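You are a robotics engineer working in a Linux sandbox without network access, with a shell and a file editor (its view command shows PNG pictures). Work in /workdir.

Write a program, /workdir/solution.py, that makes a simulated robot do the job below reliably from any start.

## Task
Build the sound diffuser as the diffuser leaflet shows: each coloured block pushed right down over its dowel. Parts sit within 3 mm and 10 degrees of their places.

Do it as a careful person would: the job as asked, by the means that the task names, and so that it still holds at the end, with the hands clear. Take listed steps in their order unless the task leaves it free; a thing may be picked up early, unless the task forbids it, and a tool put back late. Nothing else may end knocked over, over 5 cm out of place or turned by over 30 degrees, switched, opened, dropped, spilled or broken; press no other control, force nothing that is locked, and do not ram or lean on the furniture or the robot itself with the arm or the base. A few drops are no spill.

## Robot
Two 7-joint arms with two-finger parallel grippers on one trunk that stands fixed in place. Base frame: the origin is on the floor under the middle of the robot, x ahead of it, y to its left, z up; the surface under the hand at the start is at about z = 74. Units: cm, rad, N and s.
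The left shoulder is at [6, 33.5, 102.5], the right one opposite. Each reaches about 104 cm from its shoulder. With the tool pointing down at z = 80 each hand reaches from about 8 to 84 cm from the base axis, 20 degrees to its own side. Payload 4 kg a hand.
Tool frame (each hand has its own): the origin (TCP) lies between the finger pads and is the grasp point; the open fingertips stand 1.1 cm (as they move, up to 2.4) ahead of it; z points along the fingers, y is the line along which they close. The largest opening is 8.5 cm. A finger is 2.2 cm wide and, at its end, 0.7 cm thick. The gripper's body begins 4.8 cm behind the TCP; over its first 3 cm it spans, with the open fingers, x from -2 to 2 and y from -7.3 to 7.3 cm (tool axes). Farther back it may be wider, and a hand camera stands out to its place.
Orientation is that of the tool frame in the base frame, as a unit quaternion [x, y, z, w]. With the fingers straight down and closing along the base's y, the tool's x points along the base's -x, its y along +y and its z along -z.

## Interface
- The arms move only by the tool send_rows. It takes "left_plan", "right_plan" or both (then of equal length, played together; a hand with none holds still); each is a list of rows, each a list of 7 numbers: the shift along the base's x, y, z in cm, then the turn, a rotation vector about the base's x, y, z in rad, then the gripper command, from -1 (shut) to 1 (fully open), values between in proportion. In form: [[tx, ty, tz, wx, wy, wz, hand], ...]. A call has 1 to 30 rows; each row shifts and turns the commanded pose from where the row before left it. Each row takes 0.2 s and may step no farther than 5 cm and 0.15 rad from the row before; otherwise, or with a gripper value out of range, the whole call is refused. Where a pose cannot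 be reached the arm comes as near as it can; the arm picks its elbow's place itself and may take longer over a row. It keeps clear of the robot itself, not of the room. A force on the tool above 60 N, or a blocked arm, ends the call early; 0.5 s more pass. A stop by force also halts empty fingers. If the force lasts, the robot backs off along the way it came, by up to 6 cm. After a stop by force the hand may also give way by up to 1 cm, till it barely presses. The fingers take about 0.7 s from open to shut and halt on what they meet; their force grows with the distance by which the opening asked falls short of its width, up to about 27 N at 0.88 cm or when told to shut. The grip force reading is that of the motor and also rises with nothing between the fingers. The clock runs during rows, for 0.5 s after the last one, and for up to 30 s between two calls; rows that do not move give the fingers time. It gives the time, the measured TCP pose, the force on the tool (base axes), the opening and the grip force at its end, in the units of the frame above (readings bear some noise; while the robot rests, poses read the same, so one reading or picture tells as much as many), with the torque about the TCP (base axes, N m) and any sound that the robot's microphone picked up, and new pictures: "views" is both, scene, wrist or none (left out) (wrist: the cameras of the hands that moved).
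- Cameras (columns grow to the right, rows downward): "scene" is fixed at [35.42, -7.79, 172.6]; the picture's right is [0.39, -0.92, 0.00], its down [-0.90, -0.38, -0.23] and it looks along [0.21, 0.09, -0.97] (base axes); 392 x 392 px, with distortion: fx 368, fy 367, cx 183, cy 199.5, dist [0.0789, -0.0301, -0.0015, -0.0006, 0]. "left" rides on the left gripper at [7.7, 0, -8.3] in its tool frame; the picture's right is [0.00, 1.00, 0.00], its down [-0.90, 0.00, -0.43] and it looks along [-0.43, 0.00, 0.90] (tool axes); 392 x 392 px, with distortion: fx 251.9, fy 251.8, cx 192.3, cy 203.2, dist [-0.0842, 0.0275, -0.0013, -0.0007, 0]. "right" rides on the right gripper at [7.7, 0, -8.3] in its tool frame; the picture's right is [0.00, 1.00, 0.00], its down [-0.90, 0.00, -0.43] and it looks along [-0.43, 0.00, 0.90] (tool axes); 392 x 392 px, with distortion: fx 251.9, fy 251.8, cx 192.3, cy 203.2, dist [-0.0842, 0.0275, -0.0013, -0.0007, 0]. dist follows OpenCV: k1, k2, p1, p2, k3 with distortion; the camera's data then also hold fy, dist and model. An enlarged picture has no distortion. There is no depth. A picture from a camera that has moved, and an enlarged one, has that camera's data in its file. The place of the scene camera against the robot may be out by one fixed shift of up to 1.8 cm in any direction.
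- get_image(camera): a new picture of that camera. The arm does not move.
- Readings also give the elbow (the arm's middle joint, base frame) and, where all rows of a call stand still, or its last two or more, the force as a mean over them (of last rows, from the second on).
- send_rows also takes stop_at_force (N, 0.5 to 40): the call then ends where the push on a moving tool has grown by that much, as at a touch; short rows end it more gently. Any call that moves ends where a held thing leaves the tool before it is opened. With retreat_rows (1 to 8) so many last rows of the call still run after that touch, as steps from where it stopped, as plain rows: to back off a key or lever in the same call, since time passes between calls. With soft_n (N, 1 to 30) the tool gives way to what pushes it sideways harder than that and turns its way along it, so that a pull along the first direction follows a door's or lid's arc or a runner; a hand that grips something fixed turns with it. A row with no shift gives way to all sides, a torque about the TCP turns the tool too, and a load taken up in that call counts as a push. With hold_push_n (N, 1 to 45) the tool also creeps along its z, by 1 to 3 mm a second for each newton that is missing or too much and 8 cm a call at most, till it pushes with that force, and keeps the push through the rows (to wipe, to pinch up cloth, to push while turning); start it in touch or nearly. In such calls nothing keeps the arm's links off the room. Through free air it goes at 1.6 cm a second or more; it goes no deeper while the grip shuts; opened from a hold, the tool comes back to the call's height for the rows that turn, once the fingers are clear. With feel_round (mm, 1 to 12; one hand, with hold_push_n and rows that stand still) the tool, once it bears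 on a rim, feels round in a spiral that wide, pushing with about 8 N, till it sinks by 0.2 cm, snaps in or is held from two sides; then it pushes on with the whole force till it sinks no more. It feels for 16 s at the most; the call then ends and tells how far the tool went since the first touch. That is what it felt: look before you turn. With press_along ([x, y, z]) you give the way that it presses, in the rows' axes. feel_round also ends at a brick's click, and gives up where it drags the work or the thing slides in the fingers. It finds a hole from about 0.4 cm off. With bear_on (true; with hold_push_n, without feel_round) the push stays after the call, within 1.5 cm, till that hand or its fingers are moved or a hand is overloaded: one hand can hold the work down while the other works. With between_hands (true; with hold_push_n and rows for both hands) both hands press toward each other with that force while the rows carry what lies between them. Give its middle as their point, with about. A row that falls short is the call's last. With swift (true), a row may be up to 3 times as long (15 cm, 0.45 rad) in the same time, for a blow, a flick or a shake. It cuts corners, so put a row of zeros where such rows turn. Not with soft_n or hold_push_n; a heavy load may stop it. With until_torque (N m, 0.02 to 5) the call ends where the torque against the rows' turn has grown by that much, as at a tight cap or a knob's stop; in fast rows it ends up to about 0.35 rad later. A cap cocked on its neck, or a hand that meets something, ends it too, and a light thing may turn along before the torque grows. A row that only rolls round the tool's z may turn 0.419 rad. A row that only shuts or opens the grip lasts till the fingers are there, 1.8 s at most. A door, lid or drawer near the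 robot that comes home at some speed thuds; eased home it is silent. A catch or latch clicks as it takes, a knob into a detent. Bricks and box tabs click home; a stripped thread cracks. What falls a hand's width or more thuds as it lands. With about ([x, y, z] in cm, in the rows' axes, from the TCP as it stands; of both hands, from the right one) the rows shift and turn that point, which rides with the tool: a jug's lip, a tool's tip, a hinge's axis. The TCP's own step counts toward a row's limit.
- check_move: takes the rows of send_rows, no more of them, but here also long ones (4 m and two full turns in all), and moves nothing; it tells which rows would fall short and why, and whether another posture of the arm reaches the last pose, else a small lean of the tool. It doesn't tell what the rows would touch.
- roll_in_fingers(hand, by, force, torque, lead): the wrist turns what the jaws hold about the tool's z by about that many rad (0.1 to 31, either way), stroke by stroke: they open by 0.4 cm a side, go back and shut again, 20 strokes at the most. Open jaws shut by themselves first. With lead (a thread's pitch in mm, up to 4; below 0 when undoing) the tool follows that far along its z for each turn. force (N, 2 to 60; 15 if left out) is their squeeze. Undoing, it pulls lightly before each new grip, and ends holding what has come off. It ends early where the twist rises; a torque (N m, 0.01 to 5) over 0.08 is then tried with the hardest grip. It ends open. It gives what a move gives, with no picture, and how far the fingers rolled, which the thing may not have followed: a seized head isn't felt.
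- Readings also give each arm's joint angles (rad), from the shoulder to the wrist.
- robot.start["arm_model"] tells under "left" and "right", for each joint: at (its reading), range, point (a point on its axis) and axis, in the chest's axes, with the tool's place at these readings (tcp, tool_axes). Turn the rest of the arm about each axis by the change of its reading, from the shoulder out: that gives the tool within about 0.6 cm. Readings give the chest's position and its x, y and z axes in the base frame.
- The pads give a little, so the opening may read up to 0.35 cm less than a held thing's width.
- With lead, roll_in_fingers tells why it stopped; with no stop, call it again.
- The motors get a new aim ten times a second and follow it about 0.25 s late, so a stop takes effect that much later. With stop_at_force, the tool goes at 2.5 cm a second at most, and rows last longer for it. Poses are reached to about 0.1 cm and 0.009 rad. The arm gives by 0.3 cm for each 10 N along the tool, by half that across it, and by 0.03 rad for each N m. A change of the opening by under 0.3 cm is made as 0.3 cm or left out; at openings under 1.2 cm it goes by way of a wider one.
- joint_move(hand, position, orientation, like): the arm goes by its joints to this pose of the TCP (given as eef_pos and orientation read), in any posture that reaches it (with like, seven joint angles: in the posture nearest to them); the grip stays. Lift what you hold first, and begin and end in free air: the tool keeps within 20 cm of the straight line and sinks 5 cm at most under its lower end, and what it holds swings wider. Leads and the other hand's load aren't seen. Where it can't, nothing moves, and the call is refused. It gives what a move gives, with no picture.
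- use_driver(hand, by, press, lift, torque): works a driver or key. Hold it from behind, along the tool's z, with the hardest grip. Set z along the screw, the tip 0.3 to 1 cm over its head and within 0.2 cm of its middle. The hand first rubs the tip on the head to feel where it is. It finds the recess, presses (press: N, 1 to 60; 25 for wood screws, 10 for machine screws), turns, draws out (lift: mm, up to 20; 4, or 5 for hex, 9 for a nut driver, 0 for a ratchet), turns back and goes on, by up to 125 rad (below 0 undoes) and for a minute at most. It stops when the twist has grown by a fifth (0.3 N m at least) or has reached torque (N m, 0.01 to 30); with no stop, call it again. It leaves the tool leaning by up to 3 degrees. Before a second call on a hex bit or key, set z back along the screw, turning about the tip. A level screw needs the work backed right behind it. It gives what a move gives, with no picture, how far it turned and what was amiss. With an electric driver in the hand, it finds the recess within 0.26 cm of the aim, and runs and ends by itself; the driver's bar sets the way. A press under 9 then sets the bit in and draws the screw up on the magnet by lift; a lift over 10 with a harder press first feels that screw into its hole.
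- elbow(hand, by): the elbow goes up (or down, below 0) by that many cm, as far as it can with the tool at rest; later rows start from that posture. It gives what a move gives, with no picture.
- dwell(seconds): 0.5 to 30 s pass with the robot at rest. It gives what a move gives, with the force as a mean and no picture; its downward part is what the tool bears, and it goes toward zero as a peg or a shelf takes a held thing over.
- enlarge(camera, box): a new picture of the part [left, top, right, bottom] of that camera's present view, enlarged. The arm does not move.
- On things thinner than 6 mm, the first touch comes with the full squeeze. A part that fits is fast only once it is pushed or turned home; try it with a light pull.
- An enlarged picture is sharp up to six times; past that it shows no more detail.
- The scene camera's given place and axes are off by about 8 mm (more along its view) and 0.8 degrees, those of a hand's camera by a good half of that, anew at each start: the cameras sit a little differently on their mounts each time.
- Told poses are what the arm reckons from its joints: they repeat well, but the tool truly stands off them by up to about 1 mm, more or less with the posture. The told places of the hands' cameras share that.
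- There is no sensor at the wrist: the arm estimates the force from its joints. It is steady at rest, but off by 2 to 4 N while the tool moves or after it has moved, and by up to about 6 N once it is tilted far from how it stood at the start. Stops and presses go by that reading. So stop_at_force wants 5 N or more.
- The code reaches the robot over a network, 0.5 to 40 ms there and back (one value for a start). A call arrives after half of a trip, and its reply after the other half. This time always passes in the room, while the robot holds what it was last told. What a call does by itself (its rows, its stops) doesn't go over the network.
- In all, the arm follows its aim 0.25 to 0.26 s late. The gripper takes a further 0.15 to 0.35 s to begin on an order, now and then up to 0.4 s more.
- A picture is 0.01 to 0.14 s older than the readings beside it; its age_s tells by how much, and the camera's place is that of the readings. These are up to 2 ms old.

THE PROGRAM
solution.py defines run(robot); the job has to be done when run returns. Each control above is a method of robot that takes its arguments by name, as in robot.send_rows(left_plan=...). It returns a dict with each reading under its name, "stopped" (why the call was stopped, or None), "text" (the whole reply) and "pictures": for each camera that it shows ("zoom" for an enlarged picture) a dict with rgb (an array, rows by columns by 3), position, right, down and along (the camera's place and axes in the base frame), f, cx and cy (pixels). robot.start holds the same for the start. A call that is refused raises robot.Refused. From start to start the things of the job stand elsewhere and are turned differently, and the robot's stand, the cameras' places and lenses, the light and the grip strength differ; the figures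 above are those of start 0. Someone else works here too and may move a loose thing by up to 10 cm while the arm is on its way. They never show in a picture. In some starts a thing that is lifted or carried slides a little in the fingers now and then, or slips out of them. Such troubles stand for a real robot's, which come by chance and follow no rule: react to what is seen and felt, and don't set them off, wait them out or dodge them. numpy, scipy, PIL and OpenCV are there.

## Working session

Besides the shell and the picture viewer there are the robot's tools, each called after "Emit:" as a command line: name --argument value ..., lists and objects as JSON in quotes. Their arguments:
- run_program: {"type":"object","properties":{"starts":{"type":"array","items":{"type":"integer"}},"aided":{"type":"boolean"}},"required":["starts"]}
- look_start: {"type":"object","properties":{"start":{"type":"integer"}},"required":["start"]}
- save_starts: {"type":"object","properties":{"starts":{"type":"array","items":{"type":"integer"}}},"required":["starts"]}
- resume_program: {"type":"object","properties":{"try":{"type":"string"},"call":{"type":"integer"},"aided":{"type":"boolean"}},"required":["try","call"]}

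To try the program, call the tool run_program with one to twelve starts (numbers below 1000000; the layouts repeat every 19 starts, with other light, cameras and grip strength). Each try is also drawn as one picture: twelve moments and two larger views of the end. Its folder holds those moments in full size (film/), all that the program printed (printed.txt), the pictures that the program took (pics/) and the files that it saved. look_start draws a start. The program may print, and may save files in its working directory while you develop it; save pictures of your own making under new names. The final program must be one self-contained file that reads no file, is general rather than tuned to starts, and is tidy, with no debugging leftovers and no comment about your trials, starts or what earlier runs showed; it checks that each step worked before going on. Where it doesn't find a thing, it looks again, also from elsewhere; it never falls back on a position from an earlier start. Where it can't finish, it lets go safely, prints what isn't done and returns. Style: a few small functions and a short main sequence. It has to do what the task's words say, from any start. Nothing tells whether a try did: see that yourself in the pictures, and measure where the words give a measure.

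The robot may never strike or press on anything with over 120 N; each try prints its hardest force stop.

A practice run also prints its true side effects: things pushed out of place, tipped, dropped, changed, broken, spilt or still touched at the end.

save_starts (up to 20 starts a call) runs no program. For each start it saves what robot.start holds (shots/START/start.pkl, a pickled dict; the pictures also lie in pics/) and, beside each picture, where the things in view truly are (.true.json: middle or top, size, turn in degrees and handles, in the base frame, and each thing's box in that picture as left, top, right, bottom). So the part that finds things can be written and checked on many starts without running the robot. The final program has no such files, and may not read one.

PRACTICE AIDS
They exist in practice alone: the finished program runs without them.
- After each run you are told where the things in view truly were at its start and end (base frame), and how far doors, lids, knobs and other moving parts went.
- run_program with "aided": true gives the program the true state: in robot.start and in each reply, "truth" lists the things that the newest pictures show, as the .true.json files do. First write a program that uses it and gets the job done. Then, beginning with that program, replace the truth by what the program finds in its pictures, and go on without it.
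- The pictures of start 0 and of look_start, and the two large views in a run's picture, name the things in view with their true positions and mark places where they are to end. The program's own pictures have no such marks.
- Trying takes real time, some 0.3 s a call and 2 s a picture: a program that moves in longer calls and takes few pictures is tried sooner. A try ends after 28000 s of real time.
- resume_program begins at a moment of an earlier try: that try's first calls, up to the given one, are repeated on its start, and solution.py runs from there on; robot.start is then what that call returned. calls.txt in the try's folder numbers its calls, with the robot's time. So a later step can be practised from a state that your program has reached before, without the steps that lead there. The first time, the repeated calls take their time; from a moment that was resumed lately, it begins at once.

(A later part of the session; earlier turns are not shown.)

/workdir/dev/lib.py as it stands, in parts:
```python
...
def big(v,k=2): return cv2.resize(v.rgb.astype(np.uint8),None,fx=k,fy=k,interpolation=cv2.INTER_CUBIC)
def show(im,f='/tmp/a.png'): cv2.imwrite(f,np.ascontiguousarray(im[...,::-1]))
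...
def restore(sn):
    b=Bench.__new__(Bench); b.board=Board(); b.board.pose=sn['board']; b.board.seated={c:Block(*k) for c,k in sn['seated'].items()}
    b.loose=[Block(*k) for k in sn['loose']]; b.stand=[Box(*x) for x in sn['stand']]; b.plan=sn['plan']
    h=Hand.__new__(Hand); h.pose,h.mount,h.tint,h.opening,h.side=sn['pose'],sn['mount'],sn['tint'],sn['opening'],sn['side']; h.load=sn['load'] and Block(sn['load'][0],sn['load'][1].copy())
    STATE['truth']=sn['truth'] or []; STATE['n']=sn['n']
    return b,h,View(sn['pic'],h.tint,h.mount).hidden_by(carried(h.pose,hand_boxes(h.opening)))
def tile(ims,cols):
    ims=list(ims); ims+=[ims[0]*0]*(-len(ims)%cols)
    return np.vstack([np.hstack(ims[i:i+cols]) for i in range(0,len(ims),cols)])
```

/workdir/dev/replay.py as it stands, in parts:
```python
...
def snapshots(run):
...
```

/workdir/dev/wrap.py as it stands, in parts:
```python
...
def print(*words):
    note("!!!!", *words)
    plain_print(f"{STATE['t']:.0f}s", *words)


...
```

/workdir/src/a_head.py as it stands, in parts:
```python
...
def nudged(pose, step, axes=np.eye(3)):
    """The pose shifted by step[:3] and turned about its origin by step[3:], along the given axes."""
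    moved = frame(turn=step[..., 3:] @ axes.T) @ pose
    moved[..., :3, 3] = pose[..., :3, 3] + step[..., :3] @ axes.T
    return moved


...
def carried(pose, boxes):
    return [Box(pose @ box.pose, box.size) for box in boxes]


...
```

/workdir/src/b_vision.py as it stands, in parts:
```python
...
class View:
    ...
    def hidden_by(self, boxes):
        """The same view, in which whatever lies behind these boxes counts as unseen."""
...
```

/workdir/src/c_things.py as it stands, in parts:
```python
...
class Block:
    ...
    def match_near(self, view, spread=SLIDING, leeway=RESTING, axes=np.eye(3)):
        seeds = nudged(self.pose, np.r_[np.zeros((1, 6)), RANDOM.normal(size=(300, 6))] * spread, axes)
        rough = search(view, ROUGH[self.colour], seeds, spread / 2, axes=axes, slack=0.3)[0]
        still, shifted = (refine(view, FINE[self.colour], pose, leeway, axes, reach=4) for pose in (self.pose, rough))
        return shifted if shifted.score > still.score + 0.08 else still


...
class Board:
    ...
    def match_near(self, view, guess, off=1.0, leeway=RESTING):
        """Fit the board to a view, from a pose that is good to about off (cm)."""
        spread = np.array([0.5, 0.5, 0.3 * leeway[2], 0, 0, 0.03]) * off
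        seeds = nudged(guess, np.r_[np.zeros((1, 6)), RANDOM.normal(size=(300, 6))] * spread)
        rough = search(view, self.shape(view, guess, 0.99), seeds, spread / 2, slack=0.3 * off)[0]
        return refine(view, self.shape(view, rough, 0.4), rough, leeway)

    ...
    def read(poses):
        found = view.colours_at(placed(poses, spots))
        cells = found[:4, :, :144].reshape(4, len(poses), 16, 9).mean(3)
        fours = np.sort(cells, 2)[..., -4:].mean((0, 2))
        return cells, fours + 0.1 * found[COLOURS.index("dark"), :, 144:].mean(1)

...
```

```bash
cd /workdir && cat src/e_job.py; cat dev/build.sh dev/wrap.py dev/lib.py dev/replay.py dev/t5.py
```

```text
# ---------------------------------------------------------------- knowing where things are

TABLE_TOP = span([0, -100, TABLE - 5], [130, 100, TABLE])


class Bench:
    """The two hands and all that is known of the things on the table."""

    def __init__(self, robot):
        self.robot = robot
        self.hands = [Hand(robot, side) for side in ("left", "right")]
        self.tint = table_tint(robot.start["pictures"]["scene"]["rgb"])
        self.board, self.loose, self.stand, self.plan = Board(), [], [], {}

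    def things(self, without=None):
        board = self.board.boxes() if self.board.pose is not None else []
        return [*self.stand, *board, *(block for block in self.loose if block is not without)]

    def obstacles(self, without=None):
        loose = [block for block in self.loose if block is not without]
        return [TABLE_TOP, *self.things(without), *padded(self.stand + loose, 0.5)]

    def open_cells(self):
        """The empty cells of the colour whose turn it is."""
        for colour in HEIGHT:
            cells = [cell for cell in CELLS if self.plan[cell] == colour and cell not in self.board.seated]
            if cells:
                return cells
        return []

    def lacking(self, colour):
        return 4 - sum(block.colour == colour for block in [*self.loose, *self.board.seated.values()])

    def park(self, but=None):
        for hand in self.hands:
            if hand is not but and distance(hand.aim, hand.home) > 2:
                hand.travel(hand.home, self.obstacles())

    def scene_view(self, around=None):
        """The scene camera's view, or the enlarged part of it round some points."""
        view = View(self.robot.get_image(camera="scene")["pictures"]["scene"], self.tint)
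        if around is not None:
            view = View(self.robot.enlarge(camera="scene", box=view.frame_round(around))["pictures"]["zoom"], self.tint)
        return view.hidden_by([box for hand in self.hands for box in carried(hand.pose, hand_boxes(hand.opening))])

    def views_of(self, spot, hands, swings=(0.5, 1.5, 2.5, 3.5), height=16):
        """Hand-camera views of a spot from one side after another."""
        for hand, swing in itertools.product(hands, swings):
            self.park(but=hand)
            pose = hand.viewpoint(spot, swing, height, self.obstacles())
            if pose is not None:
                hand.opening = WIDE
                hand.travel(pose, self.obstacles())
                yield hand.look()

    def nearest_hands(self, spot):
        return sorted(self.hands, key=lambda hand: np.linalg.norm(spot - hand.shoulder))


def read_leaflet(bench, view):
    drawing, plan, sure = read_plan(view)
    if sure < 0.3:
        raise Trouble("the leaflet's plan cannot be read")
    bench.plan, bench.stand = plan, stand_boxes(drawing)


def calibrate(bench, hand):
    """Find how the hand's camera truly sits, from views of the board from several sides."""
    board, sights = bench.board, []
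    for view in bench.views_of(board.pose[:3, 3], [hand]):
        match = board.match_near(view, board.pose, 2.5, LOOSE)
        note("calibrate", hand.side, match=match)
        if match.score > 0.5:
            sights.append((view.pose, inverse(view.pose) @ match.pose))
            guess = match.pose
    if len(sights) < 2:
        raise Trouble(f"the {hand.side} camera does not show the board")

    def poses(x):
        return frame(x[:3], x[3:6]), frame([*x[6:8], TABLE + BOARD[2]], x[8] * UP)

    def misfit(x):
        mount, pose = poses(x)
        errors = [step_between(camera @ mount @ sight, pose) / [0.05, 0.05, 0.07, 0.004, 0.004, 0.002] for camera, sight in sights]
        return np.r_[np.ravel(errors), x[:3] / 0.4, x[3:6] / 0.008]

    fit = least_squares(misfit, np.r_[np.zeros(6), guess[:2, 3], np.arctan2(guess[1, 0], guess[0, 0])], loss="soft_l1")
    note("mount", fit.x[:6].round(4).tolist(), np.abs(fit.fun).max().round(1), fit.fun.std().round(2))
    if np.abs(fit.fun).max() > 8:
        raise Trouble(f"the {hand.side} camera's views of the board disagree")
    hand.mount, board.pose = poses(fit.x)
    hand.calibrated = True


def track_board(bench, view, off=1.0):
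    """Correct the board's pose from a view; tells whether the view shows it."""
    match = bench.board.match_near(view.hidden_by(bench.loose), bench.board.pose, off)
    note("board", step_between(bench.board.pose, match.pose)[[0, 1, 5]].round(3), match=match)
    if match.score > 0.5:
        bench.board.pose = frame([*match.pose[:2, 3], TABLE + BOARD[2]], np.arctan2(match.pose[1, 0], match.pose[0, 0]) * UP)
    return match.score > 0.5


def find_board(bench, view):
    """Locate the board; gives the shift that makes the scene camera agree with the hands."""
    board = bench.board
    board.pose = board.candidates(view)[0]
    zoom = bench.scene_view(corners(Box(board.pose, BOARD + [4, 4, 12])))
    told = board.match_near(zoom, board.pose, 1.0, np.array([2, 2, 1, 0.005, 0.005, 0.3]))
    note("scene board", match=told)
    for hand in bench.hands:
        if not hand.calibrated:
            calibrate(bench, hand)
    spot = board.pose[:3, 3]
    if not any(track_board(bench, view, 2.5) for view in bench.views_of(spot, bench.nearest_hands(spot))):
        raise Trouble("the board is not where the scene camera showed it")
    return board.pose @ inverse(told.pose)


def add_blocks(bench, view):
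    """Take note of the missing blocks that a view shows."""
    for lying, colour in itertools.product((False, True), HEIGHT):
        if bench.lacking(colour):
            for match in sorted(resting_blocks(view.hidden_by(bench.things()), colour, lying), key=lambda match: -match.score):
                block = Block(colour, match.pose)
                free = clear([block], bench.things(), -0.7)
                if match.score > 0.35 and free:
                    note("found", colour, lying, match=match)
                if match.score > 0.55 and match.seen > 0.4 and bench.lacking(colour) and free:
                    bench.loose.append(block)


def take_stock(bench):
    """Find the plan, the board and every loose block afresh."""
    bench.park()
    view = bench.scene_view()
    if not bench.plan:
        read_leaflet(bench, view)
    bench.loose = []
    shift = find_board(bench, view.hidden_by(bench.stand))
    add_blocks(bench, view.moved(shift))
    for spot in grid([45, 68], [-22, 0, 22], [TABLE]):
        if any(map(bench.lacking, HEIGHT)):
            for view in bench.views_of(spot, bench.nearest_hands(spot)[:1], swings=[1.0], height=28):
                add_blocks(bench, view)


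# ---------------------------------------------------------------- choosing a move

MARGIN = 0.35       # the least room between a hand and a loose block
Move = namedtuple("Move", "cost hand block grip goal cell blockers")


def grips(colour):
    """Tool poses on either end of a block, in its frame; the fingertips reach just under 2 cm deep."""
    tilts = np.radians([0, 10, 20, 30, 45, 55, 65, 80])
    tops = np.array([tool_frame((HEIGHT[colour] / 2 - 0.9) * UP, quarter * np.pi / 2, tilt)
                     @ frame((1.05 - abs(np.sin(tilt)) - FINGERTIP) * UP)
                     for quarter in range(4) for tilt in np.r_[tilts, -tilts[1:]]])
    return np.concatenate([tops, frame(turn=[np.pi, 0, 0]) @ tops])


GRIPS = {colour: grips(colour) for colour in HEIGHT}


def effort(hand, poses, lift):
    """How little the hand likes to work at each pose and above it."""
    lean = np.arccos(-poses[..., 2, 2].clip(-1, 1))
    cost = hand.strain(poses) + hand.strain(raised(poses, lift)) + (lean / 0.35) ** 2
    return np.where((lean < 1.2) & (np.abs(poses[..., 2, 1]) < 0.6), cost, np.inf)


def crowding(room):
    return 6 * (room < MARGIN).sum() + 2 * (1.5 - room).clip(0, 1).sum()


def best_move(bench, block, goals, cell=None):
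    """The easiest way to bring a block to one of the goals, with the loose blocks that are in its way."""
    holds, others = GRIPS[block.colour], [other for other in bench.loose if other is not block]
    body, fixed = hand_boxes(OPEN), [TABLE_TOP, *padded(bench.stand, 0.5), *bench.board.boxes()]
    picks, places = block.pose @ holds, goals[:, None] @ holds
    costs = np.array([effort(hand, picks, 13) + effort(hand, places, 12) + distance(picks, places) / 30
                      + 0.5 * (distance(hand.aim, hand.home) < 2) for hand in bench.hands])
    for grip in np.flatnonzero(np.isfinite(costs).any((0, 1))):
        taking = carried(picks[grip], body)
        costs[..., grip] += crowding(gaps(taking, others)) if clear(taking, fixed + [block], 0.15) else np.inf
    best = Move(100, None, block, None, None, cell, [])
    for side, goal, grip in zip(*np.unravel_index(np.argsort(costs, axis=None)[:400], costs.shape)):
        if costs[side, goal, grip] < best.cost and clear(carried(places[goal, grip], body), fixed, 0.15):
            room = gaps([*carried(places[goal, grip], body), Block(block.colour, goals[goal])], others)
            cost = costs[side, goal, grip] + crowding(room)
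            if cost < best.cost:
                blocked = np.minimum(room, gaps(carried(picks[grip], body), others)) < MARGIN
                best = Move(cost, bench.hands[side], block, holds[grip], goals[goal], cell, list(itertools.compress(others, blocked)))
    return best


def seats(bench, cell):
    """The four poses in which the cell's block may sit."""
    middle = bench.board.pose @ cell_frame(cell, HEIGHT[bench.plan[cell]] / 2)
    return middle @ frame(turn=np.outer(np.arange(4) * np.pi / 2, UP))


def move_aside(bench, block):
    """A move to a free spot on the table: upright, or on its side if the block cannot be turned that far."""
    spots = level_frames(np.arange(34, 62, 3.0), np.arange(-33, 30, 3.0), TABLE, [0])
    things = [*bench.things(), *padded(carried(bench.board.pose, [Board.PLATE]), 3)]
    room = gaps(things, [Box(spot, np.array([0, 0, 20])) for spot in spots])
    spots = spots[np.argsort(distance(spots, block.pose) / 30 - room)[:8]]
    spots = (spots[:, None] @ frame(turn=np.outer(np.arange(12) * np.pi / 6, UP))).reshape(-1, 4, 4)
    move = best_move(bench, block, raised(spots, block.size[2] / 2))
    if not move.hand:
        rolls = frame(turn=[0, np.pi / 2, 0]) @ frame(turn=np.outer(np.arange(4) * np.pi / 2, UP))
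        move = best_move(bench, block, (raised(spots, SIDE / 2)[:, None] @ rolls).reshape(-1, 4, 4))
    return move


def next_move(bench):
    """The move that comes next. Blocks are matched to cells so that all stay within reach."""
    cells = bench.open_cells()
    blocks = [block for block in bench.loose if block.colour == bench.plan[cells[0]]]
    if not blocks:
        raise Trouble(f"no loose {bench.plan[cells[0]]} block is found")
    moves = [[best_move(bench, block, seats(bench, cell), cell) for cell in cells] for block in blocks]
    pairs = zip(*linear_sum_assignment([[move.cost for move in row] for row in moves]))
    move = min((moves[i][j] for i, j in pairs), key=lambda move: move.cost)
    if not move.hand:
        move = move_aside(bench, move.block)
    for _ in range(3):
        if move.blockers:
            move = min((move_aside(bench, block) for block in move.blockers), key=lambda move: move.cost)
    if not move.hand:
        raise Trouble(f"no hand can get at the {move.block.colour} block")
    return move


# ---------------------------------------------------------------- moving a block

def recheck_blocks(bench, view, near):
    """Correct the poses of the loose blocks that a view shows round a spot."""
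    for block in bench.loose:
        if distance(block.pose, near) < 15:
            match = block.match_near(view.hidden_by(bench.things(without=block)))
            note("recheck", block.colour, step_between(block.pose, match.pose)[[0, 1, 5]].round(2), match=match)
            if match.score > 0.5 and match.seen > 0.5:
                block.pose = match.pose
            elif match.seen > 0.7 and match.score < 0.3 or block.pose is near:
                raise Trouble(f"a {block.colour} block is not where it was")


def approach(bench, move):
    """Bring the hand over the block and look; tells whether the move still suits what is seen."""
    hand, block = move.hand, move.block
    bench.park(but=hand)
    hand.opening = OPEN
    hand.travel(raised(block.pose @ move.grip, 6), bench.obstacles())
    recheck_blocks(bench, hand.look(), block.pose)
    return clear(carried(block.pose @ move.grip, hand.boxes()), [b for b in bench.loose if b is not block], MARGIN - 0.1)


def pick(bench, move):
    hand, block, grasp = move.hand, move.block, move.block.pose @ move.grip
    hand.move(at_least(grasp, hand.aim[2, 3]))
    hand.move(raised(grasp, 3))
    if hand.lower(grasp) > 0.3:
        raise Trouble(f"the fingers met something above the {block.colour} block")
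    hand.set_fingers(SHUT)
    if not hand.gripping:
        raise Trouble(f"the fingers missed the {block.colour} block")
    hand.load = Block(block.colour, inverse(move.grip))
    bench.loose.remove(block)


def measure_load(hand, view):
    """Correct the pose that the block has between the fingers."""
    held = Block(hand.load.colour, hand.pose @ hand.load.pose)
    match = held.match_near(view, np.array([0.3, 0.08, 0.4, 0, 0.05, 0]), np.array([0.2, 0.2, 0.1, 0.005, 0.03, 0.005]), hand.pose[:3, :3])
    note("load", step_between(hand.load.pose, inverse(hand.pose) @ match.pose).round(3), match=match)
    if match.score < 0.25:
        raise Trouble(f"the {held.colour} block is not seen between the fingers")
    hand.load.pose = inverse(hand.pose) @ match.pose


def seat(bench, move):
    """Push the held block down over the cell's dowel, let go and check that it sits."""
    hand, board, colour, cell = move.hand, bench.board, move.block.colour, move.cell
    local = inverse(board.pose) @ move.goal
    for _ in range(4):
        goal = board.pose @ local @ inverse(hand.load.pose)
        hand.travel(raised(goal, DOWEL_HEIGHT + 1), bench.obstacles(), floor=hand.aim[2, 3])
        view = hand.look()
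        measure_load(hand, view)
        if not track_board(bench, view.hidden_by(carried(hand.pose, [hand.load]))):
            raise Trouble("the board is not where it was")
        before, goal = goal, board.pose @ local @ inverse(hand.load.pose)
        if distance(before, goal) > 1:
            continue
        hand.move(at_least(goal, hand.aim[2, 3]))
        left = hand.lower(raised(goal, -0.5)) - 0.5
        note("lowered", round(left, 2), step_between(goal, hand.pose).round(3))
        for _ in range(2):
            if left > 0.6:
                hand.feel_for_dowel()
                left = hand.lower(raised(hand.aim, goal[2, 3] - 0.5 - hand.aim[2, 3])) - 0.5
                note("felt", round(left, 2), step_between(goal, hand.pose).round(3))
        if left < 0.6:
            break
    else:
        raise Trouble(f"the {colour} block does not go over its dowel")
    hand.set_fingers(OPEN)
    hand.move(at_least(raised(hand.aim, 6), TRAVEL_Z))
    view = hand.look()
    track_board(bench, view.hidden_by([Block(colour, board.pose @ local)]))
    match = Block(colour, board.pose @ local).match_near(view.hidden_by(bench.things()), SLIDING * 0.2, np.array([0.2, 0.2, 0.3, 0.005, 0.005, 0.05]))
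    note("seated", step_between(board.pose @ local, match.pose).round(3), match=match)
    if match.score < 0.4 or distance(match.pose, board.pose @ local) > 0.4:
        raise Trouble(f"the {colour} block does not sit in its cell")
    board.seated[cell] = Block(colour, inverse(board.pose) @ match.pose)


def set_down(bench, move):
    """Put the held block down on the table."""
    hand = move.hand
    hand.travel(raised(move.goal @ move.grip, 2), bench.obstacles(), floor=hand.aim[2, 3])
    measure_load(hand, hand.look())
    goal = move.goal @ inverse(hand.load.pose)
    hand.move(at_least(goal, hand.aim[2, 3]))
    if abs(hand.lower(raised(goal, -0.7)) - 0.7) > 0.5:
        raise Trouble(f"the {move.block.colour} block does not come to rest on the table")
    hand.set_fingers(OPEN)
    bench.loose.append(Block(move.block.colour, move.goal))
    hand.move(at_least(raised(hand.aim, 6), TRAVEL_Z))


def let_go(bench):
    """Open the hands and lift them clear."""
    for hand in bench.hands:
        if hand.load and hand.gripping:
            hand.lower(raised(hand.aim, -15))
        hand.set_fingers(OPEN)
        hand.move(at_least(hand.aim, TRAVEL_Z))


def run(robot):
    bench = Bench(robot)
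    for _ in range(5):
        try:
            take_stock(bench)
            for _ in range(30):
                if not bench.open_cells():
                    break
                move = next_move(bench)
                note("MOVE", move.hand.side, move.block.colour, move.cell, round(move.cost, 1), round(np.degrees(np.arccos(-move.grip[2, 2]))))
                if approach(bench, move):
                    pick(bench, move)
                    (seat if move.cell else set_down)(bench, move)
            break
        except Trouble as trouble:
            print(trouble)
            let_go(bench)
    bench.park()
#!/bin/bash
cd /workdir; cat src/[a-z]_*.py dev/wrap.py > solution.py; python -c "import solution"


# ================================================================ development wrapper
import pickle, time, traceback, io
np.set_printoptions(suppress=True, linewidth=200)
LOG, STATE = [], {"t": 0.0, "truth": [], "n": 0}


def note(*words, match=None):
    text = " ".join(str(w) for w in words)
    if match is not None:
        p = match.pose
        text += f" s{match.score:.2f} v{match.seen:.2f} at {p[:3, 3].round(2)} {np.degrees(np.arctan2(p[1, 0], p[0, 0])):.1f}"
        near = [(np.linalg.norm(p[:2, 3] - t["centre"][:2]), t) for t in STATE["truth"] if ("board" in t["name"]) == ("board" in text or "calib" in text)]
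        if near:
            t = min(near, key=lambda n: n[0])[1]
            text += f" | {t['name'][0]} {(p[:3, 3] - t['centre']).round(2)} tilt{t['tilt']}"
    STATE["out"].write(f"{STATE['n']:4d} {STATE['t']:6.1f} {text}\n"); STATE["out"].flush()


class Proxy:
    def __init__(self, robot):
        self.robot, self.start, self.Refused = robot, robot.start, robot.Refused
        self.keep("start", {}, robot.start)

    def keep(self, name, args, reply):
        STATE["n"] = len(LOG)
        LOG.append((name, args, reply))
        STATE["t"] = reply.get("time_s", STATE["t"])
        if reply.get("pictures") and "truth" in reply:
            STATE["truth"] = reply["truth"]
        for line in reply.get("text", "").splitlines():
            if "sound" in line or "heard" in line or "thud" in line:
                note("   SOUND", line)
        if reply.get("stopped") and "as much as was asked" not in reply["stopped"]:
            note("   STOP", reply["stopped"][:110])
        if name == "check_move" and "every row" not in reply["text"]:
            note("   CHECK", reply["text"][:200])

    def __getattr__(self, name):
        def call(**args):
            reply = getattr(self.robot, name)(**args)
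            self.keep(name, args, reply)
            return reply
        return call


plain_run, plain_print = run, print


def print(*words):
    note("!!!!", *words)
    plain_print(f"{STATE['t']:.0f}s", *words)


def run(robot):
    STATE["out"] = open(STATE.get("file", "notes.txt"), "w")
    t0 = time.process_time()
    try:
        plain_run(Proxy(robot))
    except Exception:
        print(traceback.format_exc()[-900:])
    plain_print("done", STATE["t"], "cpu", round(time.process_time() - t0), "calls", len(LOG))
    if "file" not in STATE:
        pickle.dump(LOG, open("log.pkl", "wb"))
import sys,time,json,pickle,glob,os
exec(''.join(open(f).read() for f in sorted(glob.glob('/workdir/src/[a-z]_*.py'))+['/workdir/dev/wrap.py']))
STATE['out']=sys.stdout; print=plain_print
np.set_printoptions(suppress=True,precision=3,linewidth=200)
def yaw(p): return np.degrees(np.arctan2(p[1,0],p[0,0]))
def maps(v):
    pal=np.array([[255,220,0],[255,0,0],[0,200,200],[255,255,255],[160,90,30],[60,0,120]],float)
    c=np.einsum('khw,kc->hwc',v.colours,pal).clip(0,255)
    e=np.dstack([(v.edges.min(0)==0)*255.]*3)
    return np.hstack([v.rgb,c,e]).astype(np.uint8)
def draw(im,v,shape,pose,col=(0,255,0),k=2):
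    P=placed(pose,shape.points); f=((turned(pose,shape.faces)*(v.eye-P)[:,None]).sum(2)>0).any(1)&v.locate(P)[3]
    for u in v.project(P[f])[0]: cv2.circle(im,tuple(np.round((u+.5)*k-.5).astype(int).tolist()),1,col,-1)
def big(v,k=2): return cv2.resize(v.rgb.astype(np.uint8),None,fx=k,fy=k,interpolation=cv2.INTER_CUBIC)
def show(im,f='/tmp/a.png'): cv2.imwrite(f,np.ascontiguousarray(im[...,::-1]))
def truth_of(s):
    th={}
    for c in ['scene','left','right']:
        for t in json.load(open(f'/workdir/shots/{s}/pics/000_{c}.true.json'))['things']: th[(t['name'],tuple(t['centre']))]=t
    return list(th.values())
sys.path.insert(0,'/workdir/dev')
from replay import snapshots,folder
class R: pass
def restore(sn):
    b=Bench.__new__(Bench); b.board=Board(); b.board.pose=sn['board']; b.board.seated={c:Block(*k) for c,k in sn['seated'].items()}
    b.loose=[Block(*k) for k in sn['loose']]; b.stand=[Box(*x) for x in sn['stand']]; b.plan=sn['plan']
    h=Hand.__new__(Hand); h.pose,h.mount,h.tint,h.opening,h.side=sn['pose'],sn['mount'],sn['tint'],sn['opening'],sn['side']; h.load=sn['load'] and Block(sn['load'][0],sn['load'][1].copy())
    STATE['truth']=sn['truth'] or []; STATE['n']=sn['n']
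    return b,h,View(sn['pic'],h.tint,h.mount).hidden_by(carried(h.pose,hand_boxes(h.opening)))
def tile(ims,cols):
    ims=list(ims); ims+=[ims[0]*0]*(-len(ims)%cols)
    return np.vstack([np.hstack(ims[i:i+cols]) for i in range(0,len(ims),cols)])
"""snapshots(run): replays a try with its own code and keeps the state at every hand look."""
import pickle,glob,copy,sys,os,numpy as np
class Fake:
    class Refused(Exception): pass
    def __init__(s,log): s.log,s.i,s.start=log,0,log[0][2]
    def __getattr__(s,name):
        def call(**a):
            s.i+=1
            if s.i>=len(s.log) or s.log[s.i][0]!=name: raise SystemExit(f'desync at {s.i} {name}')
            return s.log[s.i][2]
        return call
def folder(run): return glob.glob("/workdir/runs/%03d_start%s"%(int(str(run).split(":")[0]),(str(run).split(":")+["*"])[1]))[0]
def snapshots(run):
    d=folder(run)
    if os.path.exists(d+'/snaps.pkl'): return pickle.load(open(d+'/snaps.pkl','rb'))
    log=pickle.load(open(d+'/log.pkl','rb')); g={'__name__':'old'}; exec(open(d+'/solution.py').read(),g)
    g['STATE']['file']='/tmp/notes.txt'; f=Fake(log); out=[]; B=[]
    init=g['Bench'].__init__
    def i2(s,r): init(s,r); B.append(s)
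    g['Bench'].__init__=i2
    look=g['Hand'].look
    def l2(h,*a,**k):
        v=look(h,*a,**k); b=B[0]; r=log[f.i][2]
        out.append(dict(n=f.i,run=run,caller=sys._getframe(1).f_code.co_name,side=h.side,pose=h.pose.copy(),mount=h.mount.copy(),cal=h.calibrated,tint=h.tint,opening=h.opening,
            load=h.load and (h.load.colour,h.load.pose.copy()),board=b.board.pose.copy(),seated={c:(k.colour,k.pose.copy()) for c,k in b.board.seated.items()},
            loose=[(k.colour,k.pose.copy()) for k in b.loose],stand=[tuple(x) for x in b.stand],plan=dict(b.plan),pic=r['pictures'][h.side],truth=r.get('truth')))
        return v
    g['Hand'].look=l2
    try: g['run'](f)
    except SystemExit as e: print(e)
    pickle.dump(out,open(d+'/snaps.pkl','wb')); return out
# tumbled search on the white block that lies on the build
exec(open('/workdir/dev/lib.py').read())
ims=[]
for sn in snapshots('8:9'):
    if sn['n'] in (357,360,363,366,370,373,376,379):
        b,h,v=restore(sn); track_board(b,v,2.5); t0=time.time()
        known=[Block(k.colour,b.board.pose@k.pose) for k in b.board.seated.values() if k.colour=='white']
        ms=block_matches(v.hidden_by(b.things()),'white',known,True)
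        ms=[m for m in ms if clear([Block('white',m.pose)],[TABLE_TOP,*b.things()],-0.7)]
        print(sn['n'],round(time.time()-t0,1),[(round(float(m.score),2),round(float(m.seen),1),m.pose[:3,3].round(1).tolist(),round(np.degrees(np.arccos(abs(m.pose[2,2]))))) for m in ms[:3]])
        im=big(v,1); draw(im,v,FINE['white'],ms[0].pose,k=1); ims.append(im)
print([t for t in sn['truth'] if 'white' in t['name']])
show(tile(ims,4))
```

```bash
cd /workdir && ls runs && python dev/t5.py 2>&1 | tail -12; ls runs/008_start9 | head -20; cat runs/008_start9/notes.txt | tail -60 | cut -c1-200
```

```text
002_start0
003_start0
004_start0
005_start0
006_start0
007_start0
008_start1
008_start14
008_start2
008_start3
008_start5
008_start9
363 1.8 [(0.66, 0.5, [48.3, 20.6, 77.5], 66), (0.34, 0.5, [48.6, 24.2, 76.0], 90), (0.24, 0.6, [49.5, 23.1, 76.0], 90)]
 366    0.0 board [-0.681 -0.964  0.008] s0.29 v0.99 at [44.6   9.96 75.22] -93.7 | d [ 0.1  -0.04 -0.08] tilt0
366 1.8 [(0.37, 1.0, [47.1, 7.8, 86.8], 70), (0.24, 0.9, [46.6, 11.2, 86.9], 84)]
 370    0.0 board [-0.86  -0.941  0.026] s0.46 v0.99 at [44.42  9.99 75.21] -92.6 | d [-0.08 -0.01 -0.09] tilt0
370 1.9 [(0.45, 1.0, [48.5, 16.4, 82.8], 40), (0.29, 0.5, [47.8, 17.6, 84.6], 52), (0.12, 0.6, [54.5, 21.0, 76.0], 90)]
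 373    0.0 board [-0.864 -0.954  0.025] s0.37 v0.99 at [44.42  9.97 75.22] -92.7 | d [-0.08 -0.03 -0.08] tilt0
373 1.9 [(0.45, 1.0, [43.9, 10.9, 85.7], 19), (0.29, 0.6, [43.0, -4.2, 76.0], 90), (0.2, 1.0, [41.0, 13.3, 90.8], 18)]
 376    0.0 board [-0.84  -0.917  0.027] s0.31 v0.99 at [44.44 10.01 75.2 ] -92.6 | d [-0.06  0.01 -0.1 ] tilt0
376 1.8 [(0.27, 1.0, [45.4, 11.4, 85.8], 25), (0.36, 0.3, [35.2, -2.3, 76.0], 90), (0.3, 0.3, [35.5, -2.5, 76.0], 90)]
 379    0.0 board [-0.865 -0.943  0.024] s0.36 v0.97 at [44.42  9.98 75.23] -92.8 | d [-0.08 -0.02 -0.07] tilt0
379 1.9 [(0.33, 0.9, [44.8, 12.2, 83.1], 27), (0.3, 1.0, [46.0, 10.4, 86.9], 39), (0.22, 1.0, [47.6, 12.6, 87.1], 75)]
[{'name': 'white block', 'centre': [47.6, 16.1, 80.2], 'size': [4.0, 4.0, 10.0], 'yaw': -95.0, 'tilt': 1, 'foot_top_z': [75.2, 85.3]}, {'name': 'white block', 'centre': [45.2, 9.3, 83.9], 'size': [4.0, 4.0, 10.0], 'yaw': 44.0, 'tilt': 119, 'foot_top_z': [79.0, 88.7]}, {'name': 'white block', 'centre': [42.5, 3.8, 80.3], 'size': [4.0, 4.0, 10.0], 'yaw': 178.0, 'tilt': 3, 'foot_top_z': [75.2, 85.4]}]
calls.txt
film
film.png
log.pkl
notes.txt
pics
printed.txt
snaps.pkl
solution.py
 237  454.4 board [-0.237 -0.097  0.014] s0.78 v0.45 at [44.4   9.89 75.17] -92.8 | d [-0.1  -0.11 -0.13] tilt0
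 239  462.0 lowered 0.06 [-0.03   0.081  0.056 -0.004  0.     0.   ]
 242  465.5 board [ 0.005  0.006 -0.   ] s0.79 v0.41 at [44.4   9.89 75.2 ] -92.8 | d [-0.1  -0.11 -0.1 ] tilt0
 242  465.5 seated [-0.08   0.036 -0.007 -0.001 -0.001  0.004] s0.65 v0.77 at [51.17  7.5  80.19] -2.6 | y [ 3.97 -0.2   3.79] tilt0
 242  465.5 MOVE left white (0, 2) 5.2 10
 245  474.4 recheck white [0.04 0.1  0.01] s0.80 v1.00 at [77.2  20.3  78.99] 61.4 | w [ 0.1   0.   -0.01] tilt0
 253  492.1 load [-0.063  0.079  0.034 -0.002 -0.003  0.   ] s0.83 v0.94 at [47.43 15.97 88.5 ] -92.9 | w [ 0.03 -0.03  0.  ] tilt1
 253  492.1 board [ 0.115  0.038 -0.011] s0.49 v0.75 at [44.52  9.93 75.21] -93.5 | d [ 0.02 -0.07 -0.09] tilt0
 253  492.1 !!!! the board is not where it was
 262  500.6 scene board s0.62 v1.00 at [45.25 10.81 75.81] -94.1 | d [0.75 0.81 0.51] tilt0
 265  507.7 board [-0.733 -0.973  0.008] s0.66 v0.99 at [44.58  9.96 75.22] -93.6 | d [ 0.08 -0.04 -0.08] tilt0
 265  507.7 found white False s0.80 v1.00 at [82.93 36.62 79.  ] 63.4 | w [0.53 0.02 0.  ] tilt0
 265  507.7 found white False s0.41 v1.00 at [66.21 14.58 79.  ] -3.5 | w [ 1.51 -0.52  3.  ] tilt90
 265  507.7 found white True s0.82 v1.00 at [64.95 15.09 76.  ] 29.1 | w [ 0.25 -0.01  0.  ] tilt90
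 265  507.7 found white True s0.46 v0.67 at [ 23.91 -51.87  76.  ] -136.6 | y [-14.79 -55.87  -0.4 ] tilt0
 265  507.7 found white True s0.39 v0.65 at [ 26.57 -51.94  76.  ] -100.3 | y [-12.13 -55.94  -0.4 ] tilt0
 265  507.7 found white True s0.37 v0.87 at [ 18.96 -48.13  76.  ] -144.5 | y [-19.74 -52.13  -0.4 ] tilt0
 265  507.7 MOVE left white (0, 2) 6.2 20
 267  513.8 recheck white [-0.44  0.03  0.01] s0.64 v1.00 at [82.5  36.66 78.99] 64.2 | w [ 0.1   0.06 -0.01] tilt0
 275  530.6 load [-0.033  0.084 -0.014 -0.001 -0.     0.   ] s0.63 v0.93 at [47.71 16.11 88.67] -93.9 | w [ 0.01  0.01 -0.03] tilt1
 275  530.6 board [-0.05  -0.026  0.004] s0.48 v0.69 at [44.53  9.94 75.2 ] -93.4 | d [ 0.03 -0.06 -0.1 ] tilt0
 275  530.6 !!!! the board is not where it was
 284  544.6 scene board s0.56 v1.00 at [45.25 10.81 75.81] -94.1 | d [0.75 0.81 0.51] tilt0
 287  553.0 board [-0.741 -0.975  0.008] s0.57 v0.99 at [44.56  9.96 75.18] -93.6 | d [ 0.06 -0.04 -0.12] tilt0
 287  553.0 found white False s0.42 v1.00 at [66.2  14.57 79.  ] -2.9 | w [ 1.5  -0.53  3.  ] tilt90
 287  553.0 found white True s0.81 v1.00 at [64.94 15.08 76.  ] 30.7 | w [ 0.24 -0.02  0.  ] tilt90
 287  553.0 found white True s0.46 v0.67 at [ 23.94 -51.89  76.  ] 155.8 | y [-14.76 -55.89  -0.4 ] tilt0
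 287  553.0 found white True s0.37 v0.82 at [ 18.9  -48.81  76.  ] 167.1 | y [-19.8  -52.81  -0.4 ] tilt0
 295  563.7 found white True s0.39 v0.53 at [53.07 21.67 76.  ] -25.9 | y [ 1.27  5.87 -0.4 ] tilt0
 309  583.4 MOVE left white None 1.6 100
 311  586.5 recheck white [-0.22  0.06 -0.01] s0.89 v1.00 at [64.72 15.14 76.01] 2.1 | w [0.02 0.04 0.01] tilt90
 318  597.8 load [-0.005  0.11   0.058  0.    -0.01  -0.001] s0.75 v0.73 at [ 57.96 -14.93  79.56] -2.9 | w [ 0.06 -0.03  0.06] tilt90
 322  605.2 MOVE left white None 1.0 100
 324  606.8 recheck white [-0.02 -0.08  0.  ] s0.86 v1.00 at [ 57.98 -15.08  76.01] 9.1 | w [0.08 0.02 0.01] tilt90
 331  616.7 load [ 0.037  0.048  0.036  0.    -0.002  0.002] s0.57 v0.75 at [ 43.05 -17.95  77.93] 92.2 | w [0.05 0.05 0.03] tilt90
 335  622.9 MOVE right white (0, 2) 12.3 45
 338  629.8 recheck white [-0.21  0.02  0.01] s0.94 v1.00 at [ 42.79 -17.98  76.  ] 158.1 | w [-0.21  0.12 -0.  ] tilt90
 345  644.0 load [-0.039  0.007  0.002 -0.001  0.057  0.001] s0.58 v0.85 at [47.68 16.08 92.35] -3.9 | w [ 0.08 -0.02 -0.15] tilt180
 345  644.0 board [ 0.031 -0.179  0.019] s0.44 v0.33 at [44.59  9.78 75.2 ] -92.5 | d [ 0.09 -0.22 -0.1 ] tilt0
 345  644.0 !!!! the board is not where it was
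 354  655.9 scene board s0.39 v1.00 at [45.24 10.81 75.78] -94.1 | d [0.74 0.81 0.48] tilt0
 357  664.1 board [-0.717 -0.968  0.009] s0.33 v0.99 at [44.57  9.96 75.19] -93.6 | d [ 0.07 -0.04 -0.11] tilt0
 360  667.1 board [-0.726 -0.946  0.008] s0.34 v0.98 at [44.56  9.98 75.21] -93.7 | d [ 0.06 -0.02 -0.09] tilt0
 363  670.2 board [-0.718 -0.96   0.006] s0.28 v1.00 at [44.56  9.97 75.21] -93.8 | d [ 0.06 -0.03 -0.09] tilt0
 366  673.2 board [-0.683 -0.965  0.008] s0.26 v0.99 at [44.6   9.96 75.21] -93.7 | d [ 0.1  -0.04 -0.09] tilt0
 370  682.4 board [-0.859 -0.936  0.026] s0.42 v0.99 at [44.42  9.99 75.23] -92.6 | d [-0.08 -0.01 -0.07] tilt0
 373  685.4 board [-0.864 -0.949  0.025] s0.33 v0.99 at [44.42  9.98 75.2 ] -92.7 | d [-0.08 -0.02 -0.1 ] tilt0
 376  688.5 board [-0.836 -0.916  0.027] s0.26 v0.99 at [44.45 10.01 75.22] -92.6 | d [-0.05  0.01 -0.08] tilt0
 379  691.5 board [-0.863 -0.944  0.024] s0.33 v0.97 at [44.42  9.98 75.23] -92.7 | d [-0.08 -0.02 -0.07] tilt0
 379  691.5 !!!! the board is not where the scene camera showed it
 387  700.9 scene board s0.39 v1.00 at [45.24 10.81 75.79] -94.1 | d [0.74 0.81 0.49] tilt0
 390  708.6 board [-0.685 -0.965  0.01 ] s0.33 v0.99 at [44.59  9.96 75.2 ] -93.6 | d [ 0.09 -0.04 -0.1 ] tilt0
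 393  711.6 board [-0.699 -0.954  0.009] s0.33 v0.98 at [44.58  9.97 75.21] -93.7 | d [ 0.08 -0.03 -0.09] tilt0
 396  714.7 board [-0.722 -0.998  0.006] s0.29 v1.00 at [44.56  9.93 75.23] -93.8 | d [ 0.06 -0.07 -0.07] tilt0
 399  717.7 board [-0.688 -0.946  0.01 ] s0.26 v0.99 at [44.59  9.98 75.26] -93.6 | d [ 0.09 -0.02 -0.04] tilt0
 403  726.8 board [-0.844 -0.951  0.027] s0.41 v0.99 at [44.43  9.98 75.23] -92.6 | d [-0.07 -0.02 -0.07] tilt0
 406  729.9 board [-0.832 -0.969  0.025] s0.32 v0.99 at [44.45  9.96 75.22] -92.8 | d [-0.05 -0.04 -0.08] tilt0
 409  733.0 board [-0.853 -0.943  0.028] s0.27 v0.98 at [44.43  9.99 75.2 ] -92.6 | d [-0.07 -0.01 -0.1 ] tilt0
 412  736.0 board [-0.863 -0.952  0.025] s0.34 v0.97 at [44.42  9.98 75.21] -92.7 | d [-0.08 -0.02 -0.09] tilt0
 412  736.0 !!!! the board is not where the scene camera showed it
```

View /workdir/start0/pics/000_scene.png

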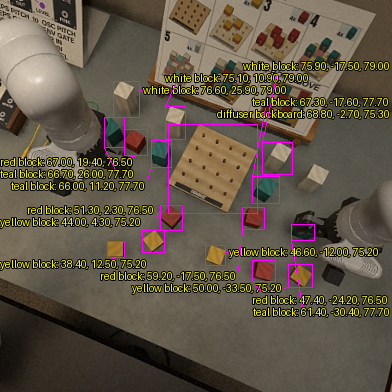

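```bash
cd /workdir && cat > /tmp/h.py <<'EOF'
exec(open('/workdir/dev/lib.py').read())
ims=[]
for sn in snapshots('8:9'):
    if sn['n'] in (311,318,324,331,338,345,357,360,363,366,370,373):
        b,h,v=restore(sn); ims.append(big(v,1))
show(tile(ims,4))
EOF
python /tmp/h.py; grep -h -E "lowered|felt" runs/007*/notes.txt runs/008*/notes.txt | awk '{print $3,$4}' | sort | uniq -c | awk '{printf "%s:%s(%s) ", $2,$3,$1}'
```

```text
felt:-0.0(2) felt:-0.01(2) felt:-0.02(1) felt:-0.03(3) felt:0.05(1) felt:0.28(1) felt:0.34(1) felt:0.39(1) felt:0.43(1) felt:0.45(1) felt:0.47(1) felt:0.53(1) felt:0.79(1) felt:1.65(1) lowered:-0.0(1) lowered:-0.01(7) lowered:-0.02(6) lowered:-0.03(6) lowered:-0.04(2) lowered:-0.05(6) lowered:-0.06(1) lowered:-0.07(1) lowered:-0.08(1) lowered:-0.09(1) lowered:-0.11(1) lowered:0.0(1) lowered:0.01(3) lowered:0.02(5) lowered:0.03(5) lowered:0.04(8) lowered:0.05(6) lowered:0.06(4) lowered:0.07(4) lowered:0.08(1) lowered:0.11(1) lowered:0.14(1) lowered:0.16(1) lowered:0.22(1) lowered:1.09(1) lowered:1.1(1) lowered:1.11(2) lowered:1.12(2) lowered:1.15(1) lowered:1.17(1) lowered:1.18(1) lowered:1.6(1) lowered:1.72(1) lowered:2.08(1) lowered:2.75(1) lowered:2.78(1) 
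```

View /tmp/a.png

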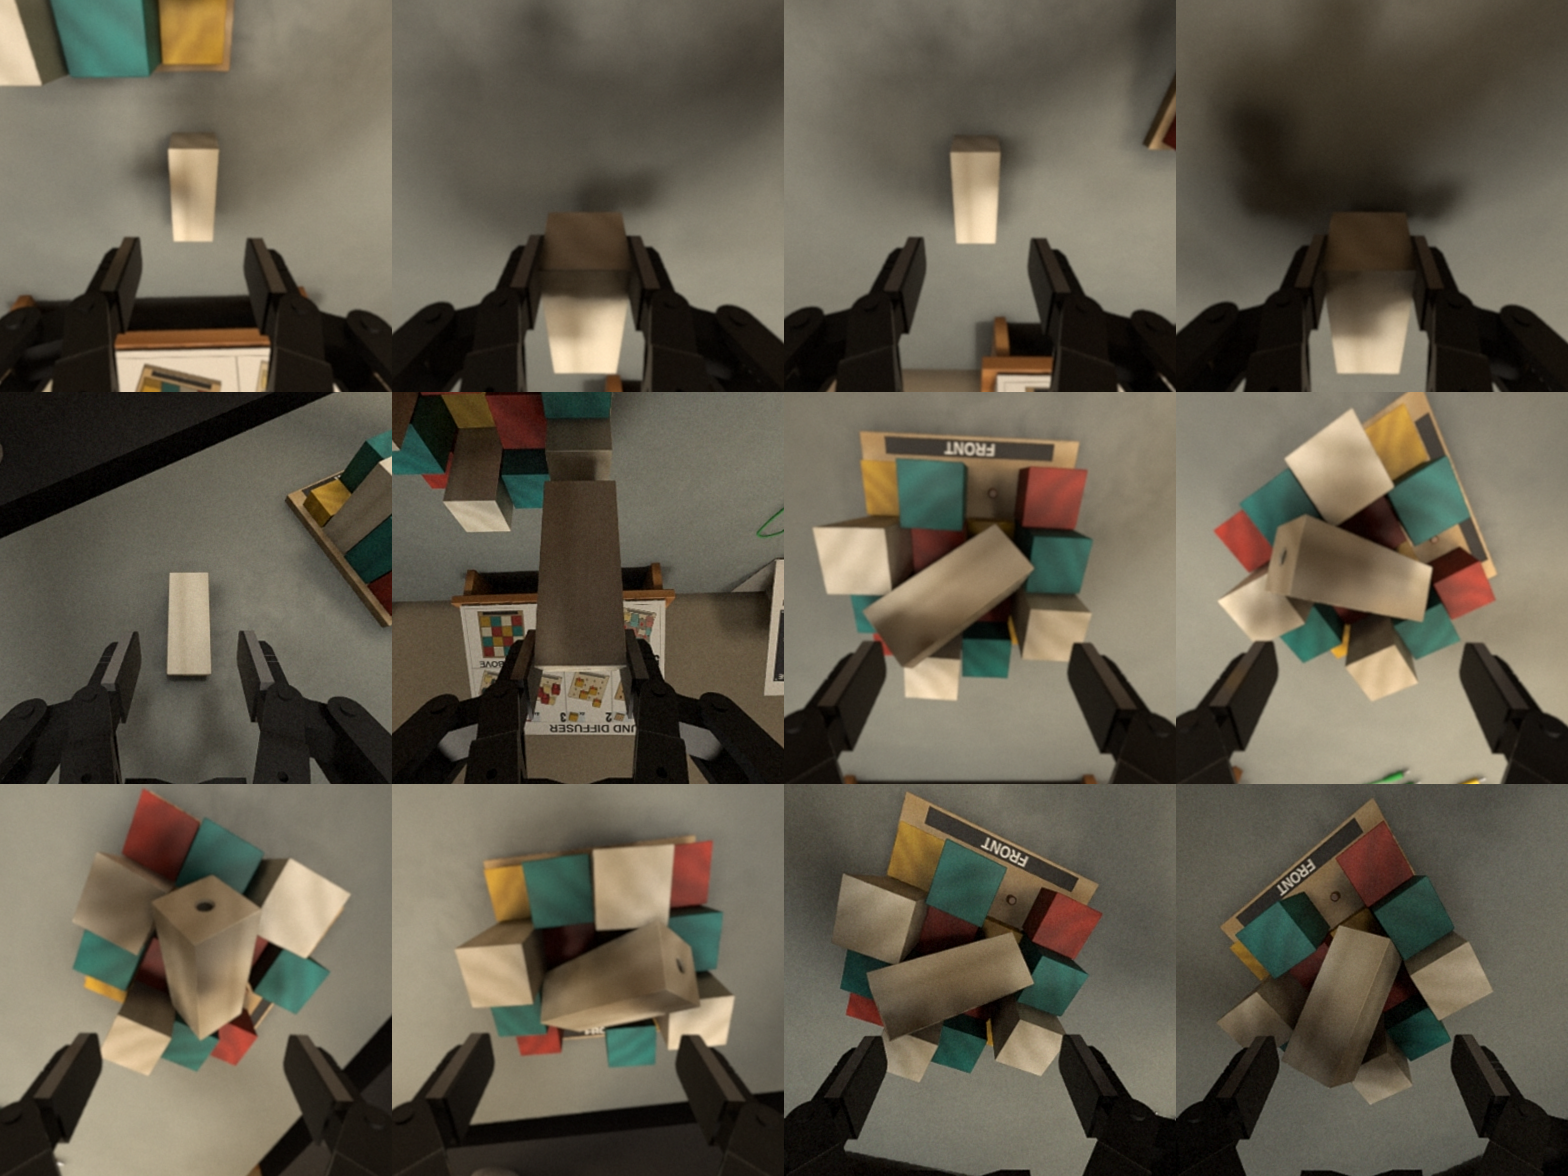

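```bash
cd /workdir && grep -h -B5 -A4 -E "lowered (1\.[6-9]|2\.)" runs/008*/notes.txt | cut -c1-150 | grep -v recheck; cat > dev/t6.py <<'EOF'
# board scores: true guess against displaced guesses
exec(open('/workdir/dev/lib.py').read())
rng=np.random.default_rng(1)
for run in sys.argv[1:]:
    rows=[]
    for sn in snapshots(run):
        if sn['caller']=='seat' and sn['load']:
            b,h,v=restore(sn); v=v.hidden_by(carried(h.pose,[h.load])+b.loose)
            m=b.board.match_near(v,b.board.pose); f=[]
            for k in range(3):
                a=rng.uniform(0,6.28); d=rng.uniform(3,10)
                g=nudged(b.board.pose,np.array([d*np.cos(a),d*np.sin(a),0,0,0,rng.normal()*0.1]))
                f.append(b.board.match_near(v,g).score)
            rows.append((m.score,max(f)))
    print(run,' '.join(f'{a:.2f}/{c:.2f}' for a,c in rows))
EOF
python dev/t6.py 8:1 8:9 8:5 2>&1 | grep -v desync
```

```text
 133  244.7 load [ 0.628 -0.06   0.832 -0.     0.112  0.   ] s0.46 v0.91 at [69.1  -4.55 80.48] -3.8 | r [-0.5   0.15  0.68] tilt11
 133  244.7 board [-0.043 -0.007  0.006] s0.81 v0.49 at [72.46 -2.57 75.21] 86.3 | d [-0.14  0.03 -0.09] tilt0
 135  247.2 lowered 2.08 [-0.002 -0.004  2.077 -0.     0.001 -0.003]
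 136  251.2    STOP stopped in row 2 (right hand): it sank and bears again, or is held from two sides; the commanded pose is now t
 137  252.4 felt 0.79 [-0.122  0.036  0.787  0.003 -0.011 -0.002]
 139  270.8 felt 0.53 [-0.322 -0.544  0.527  0.015 -0.033  0.026]
 142  274.4 board [ 0.58  -0.509  0.013] s0.77 v0.91 at [73.04 -3.08 75.18] 87.0 | d [ 0.04  0.02 -0.12] tilt0
8:1 0.88/0.52 0.91/0.40 0.95/0.28 0.85/0.19 0.85/0.15 0.85/0.25 0.87/0.10 0.79/0.07 0.83/0.05 0.80/0.07 0.77/0.03 0.86/0.07 0.81/0.07 0.79/0.04 0.85/0.04 0.73/0.11
8:9 0.97/0.81 0.84/0.07 0.90/0.24 0.93/0.25 0.92/0.22 0.93/0.13 0.78/0.04 0.82/0.29 0.76/0.17 0.72/0.14 0.87/0.15 0.84/0.08 0.68/0.08 0.84/0.04 0.64/0.03 0.68/0.05 0.47/0.25
8:5 0.96/0.27 0.92/0.29 0.94/0.30 0.82/0.22 0.90/0.13 0.84/0.13 0.88/0.11 0.79/0.14 0.88/0.05 0.79/0.09 0.78/0.05 0.73/0.08 0.80/0.07 0.81/0.19 0.76/0.06 0.73/0.22
```

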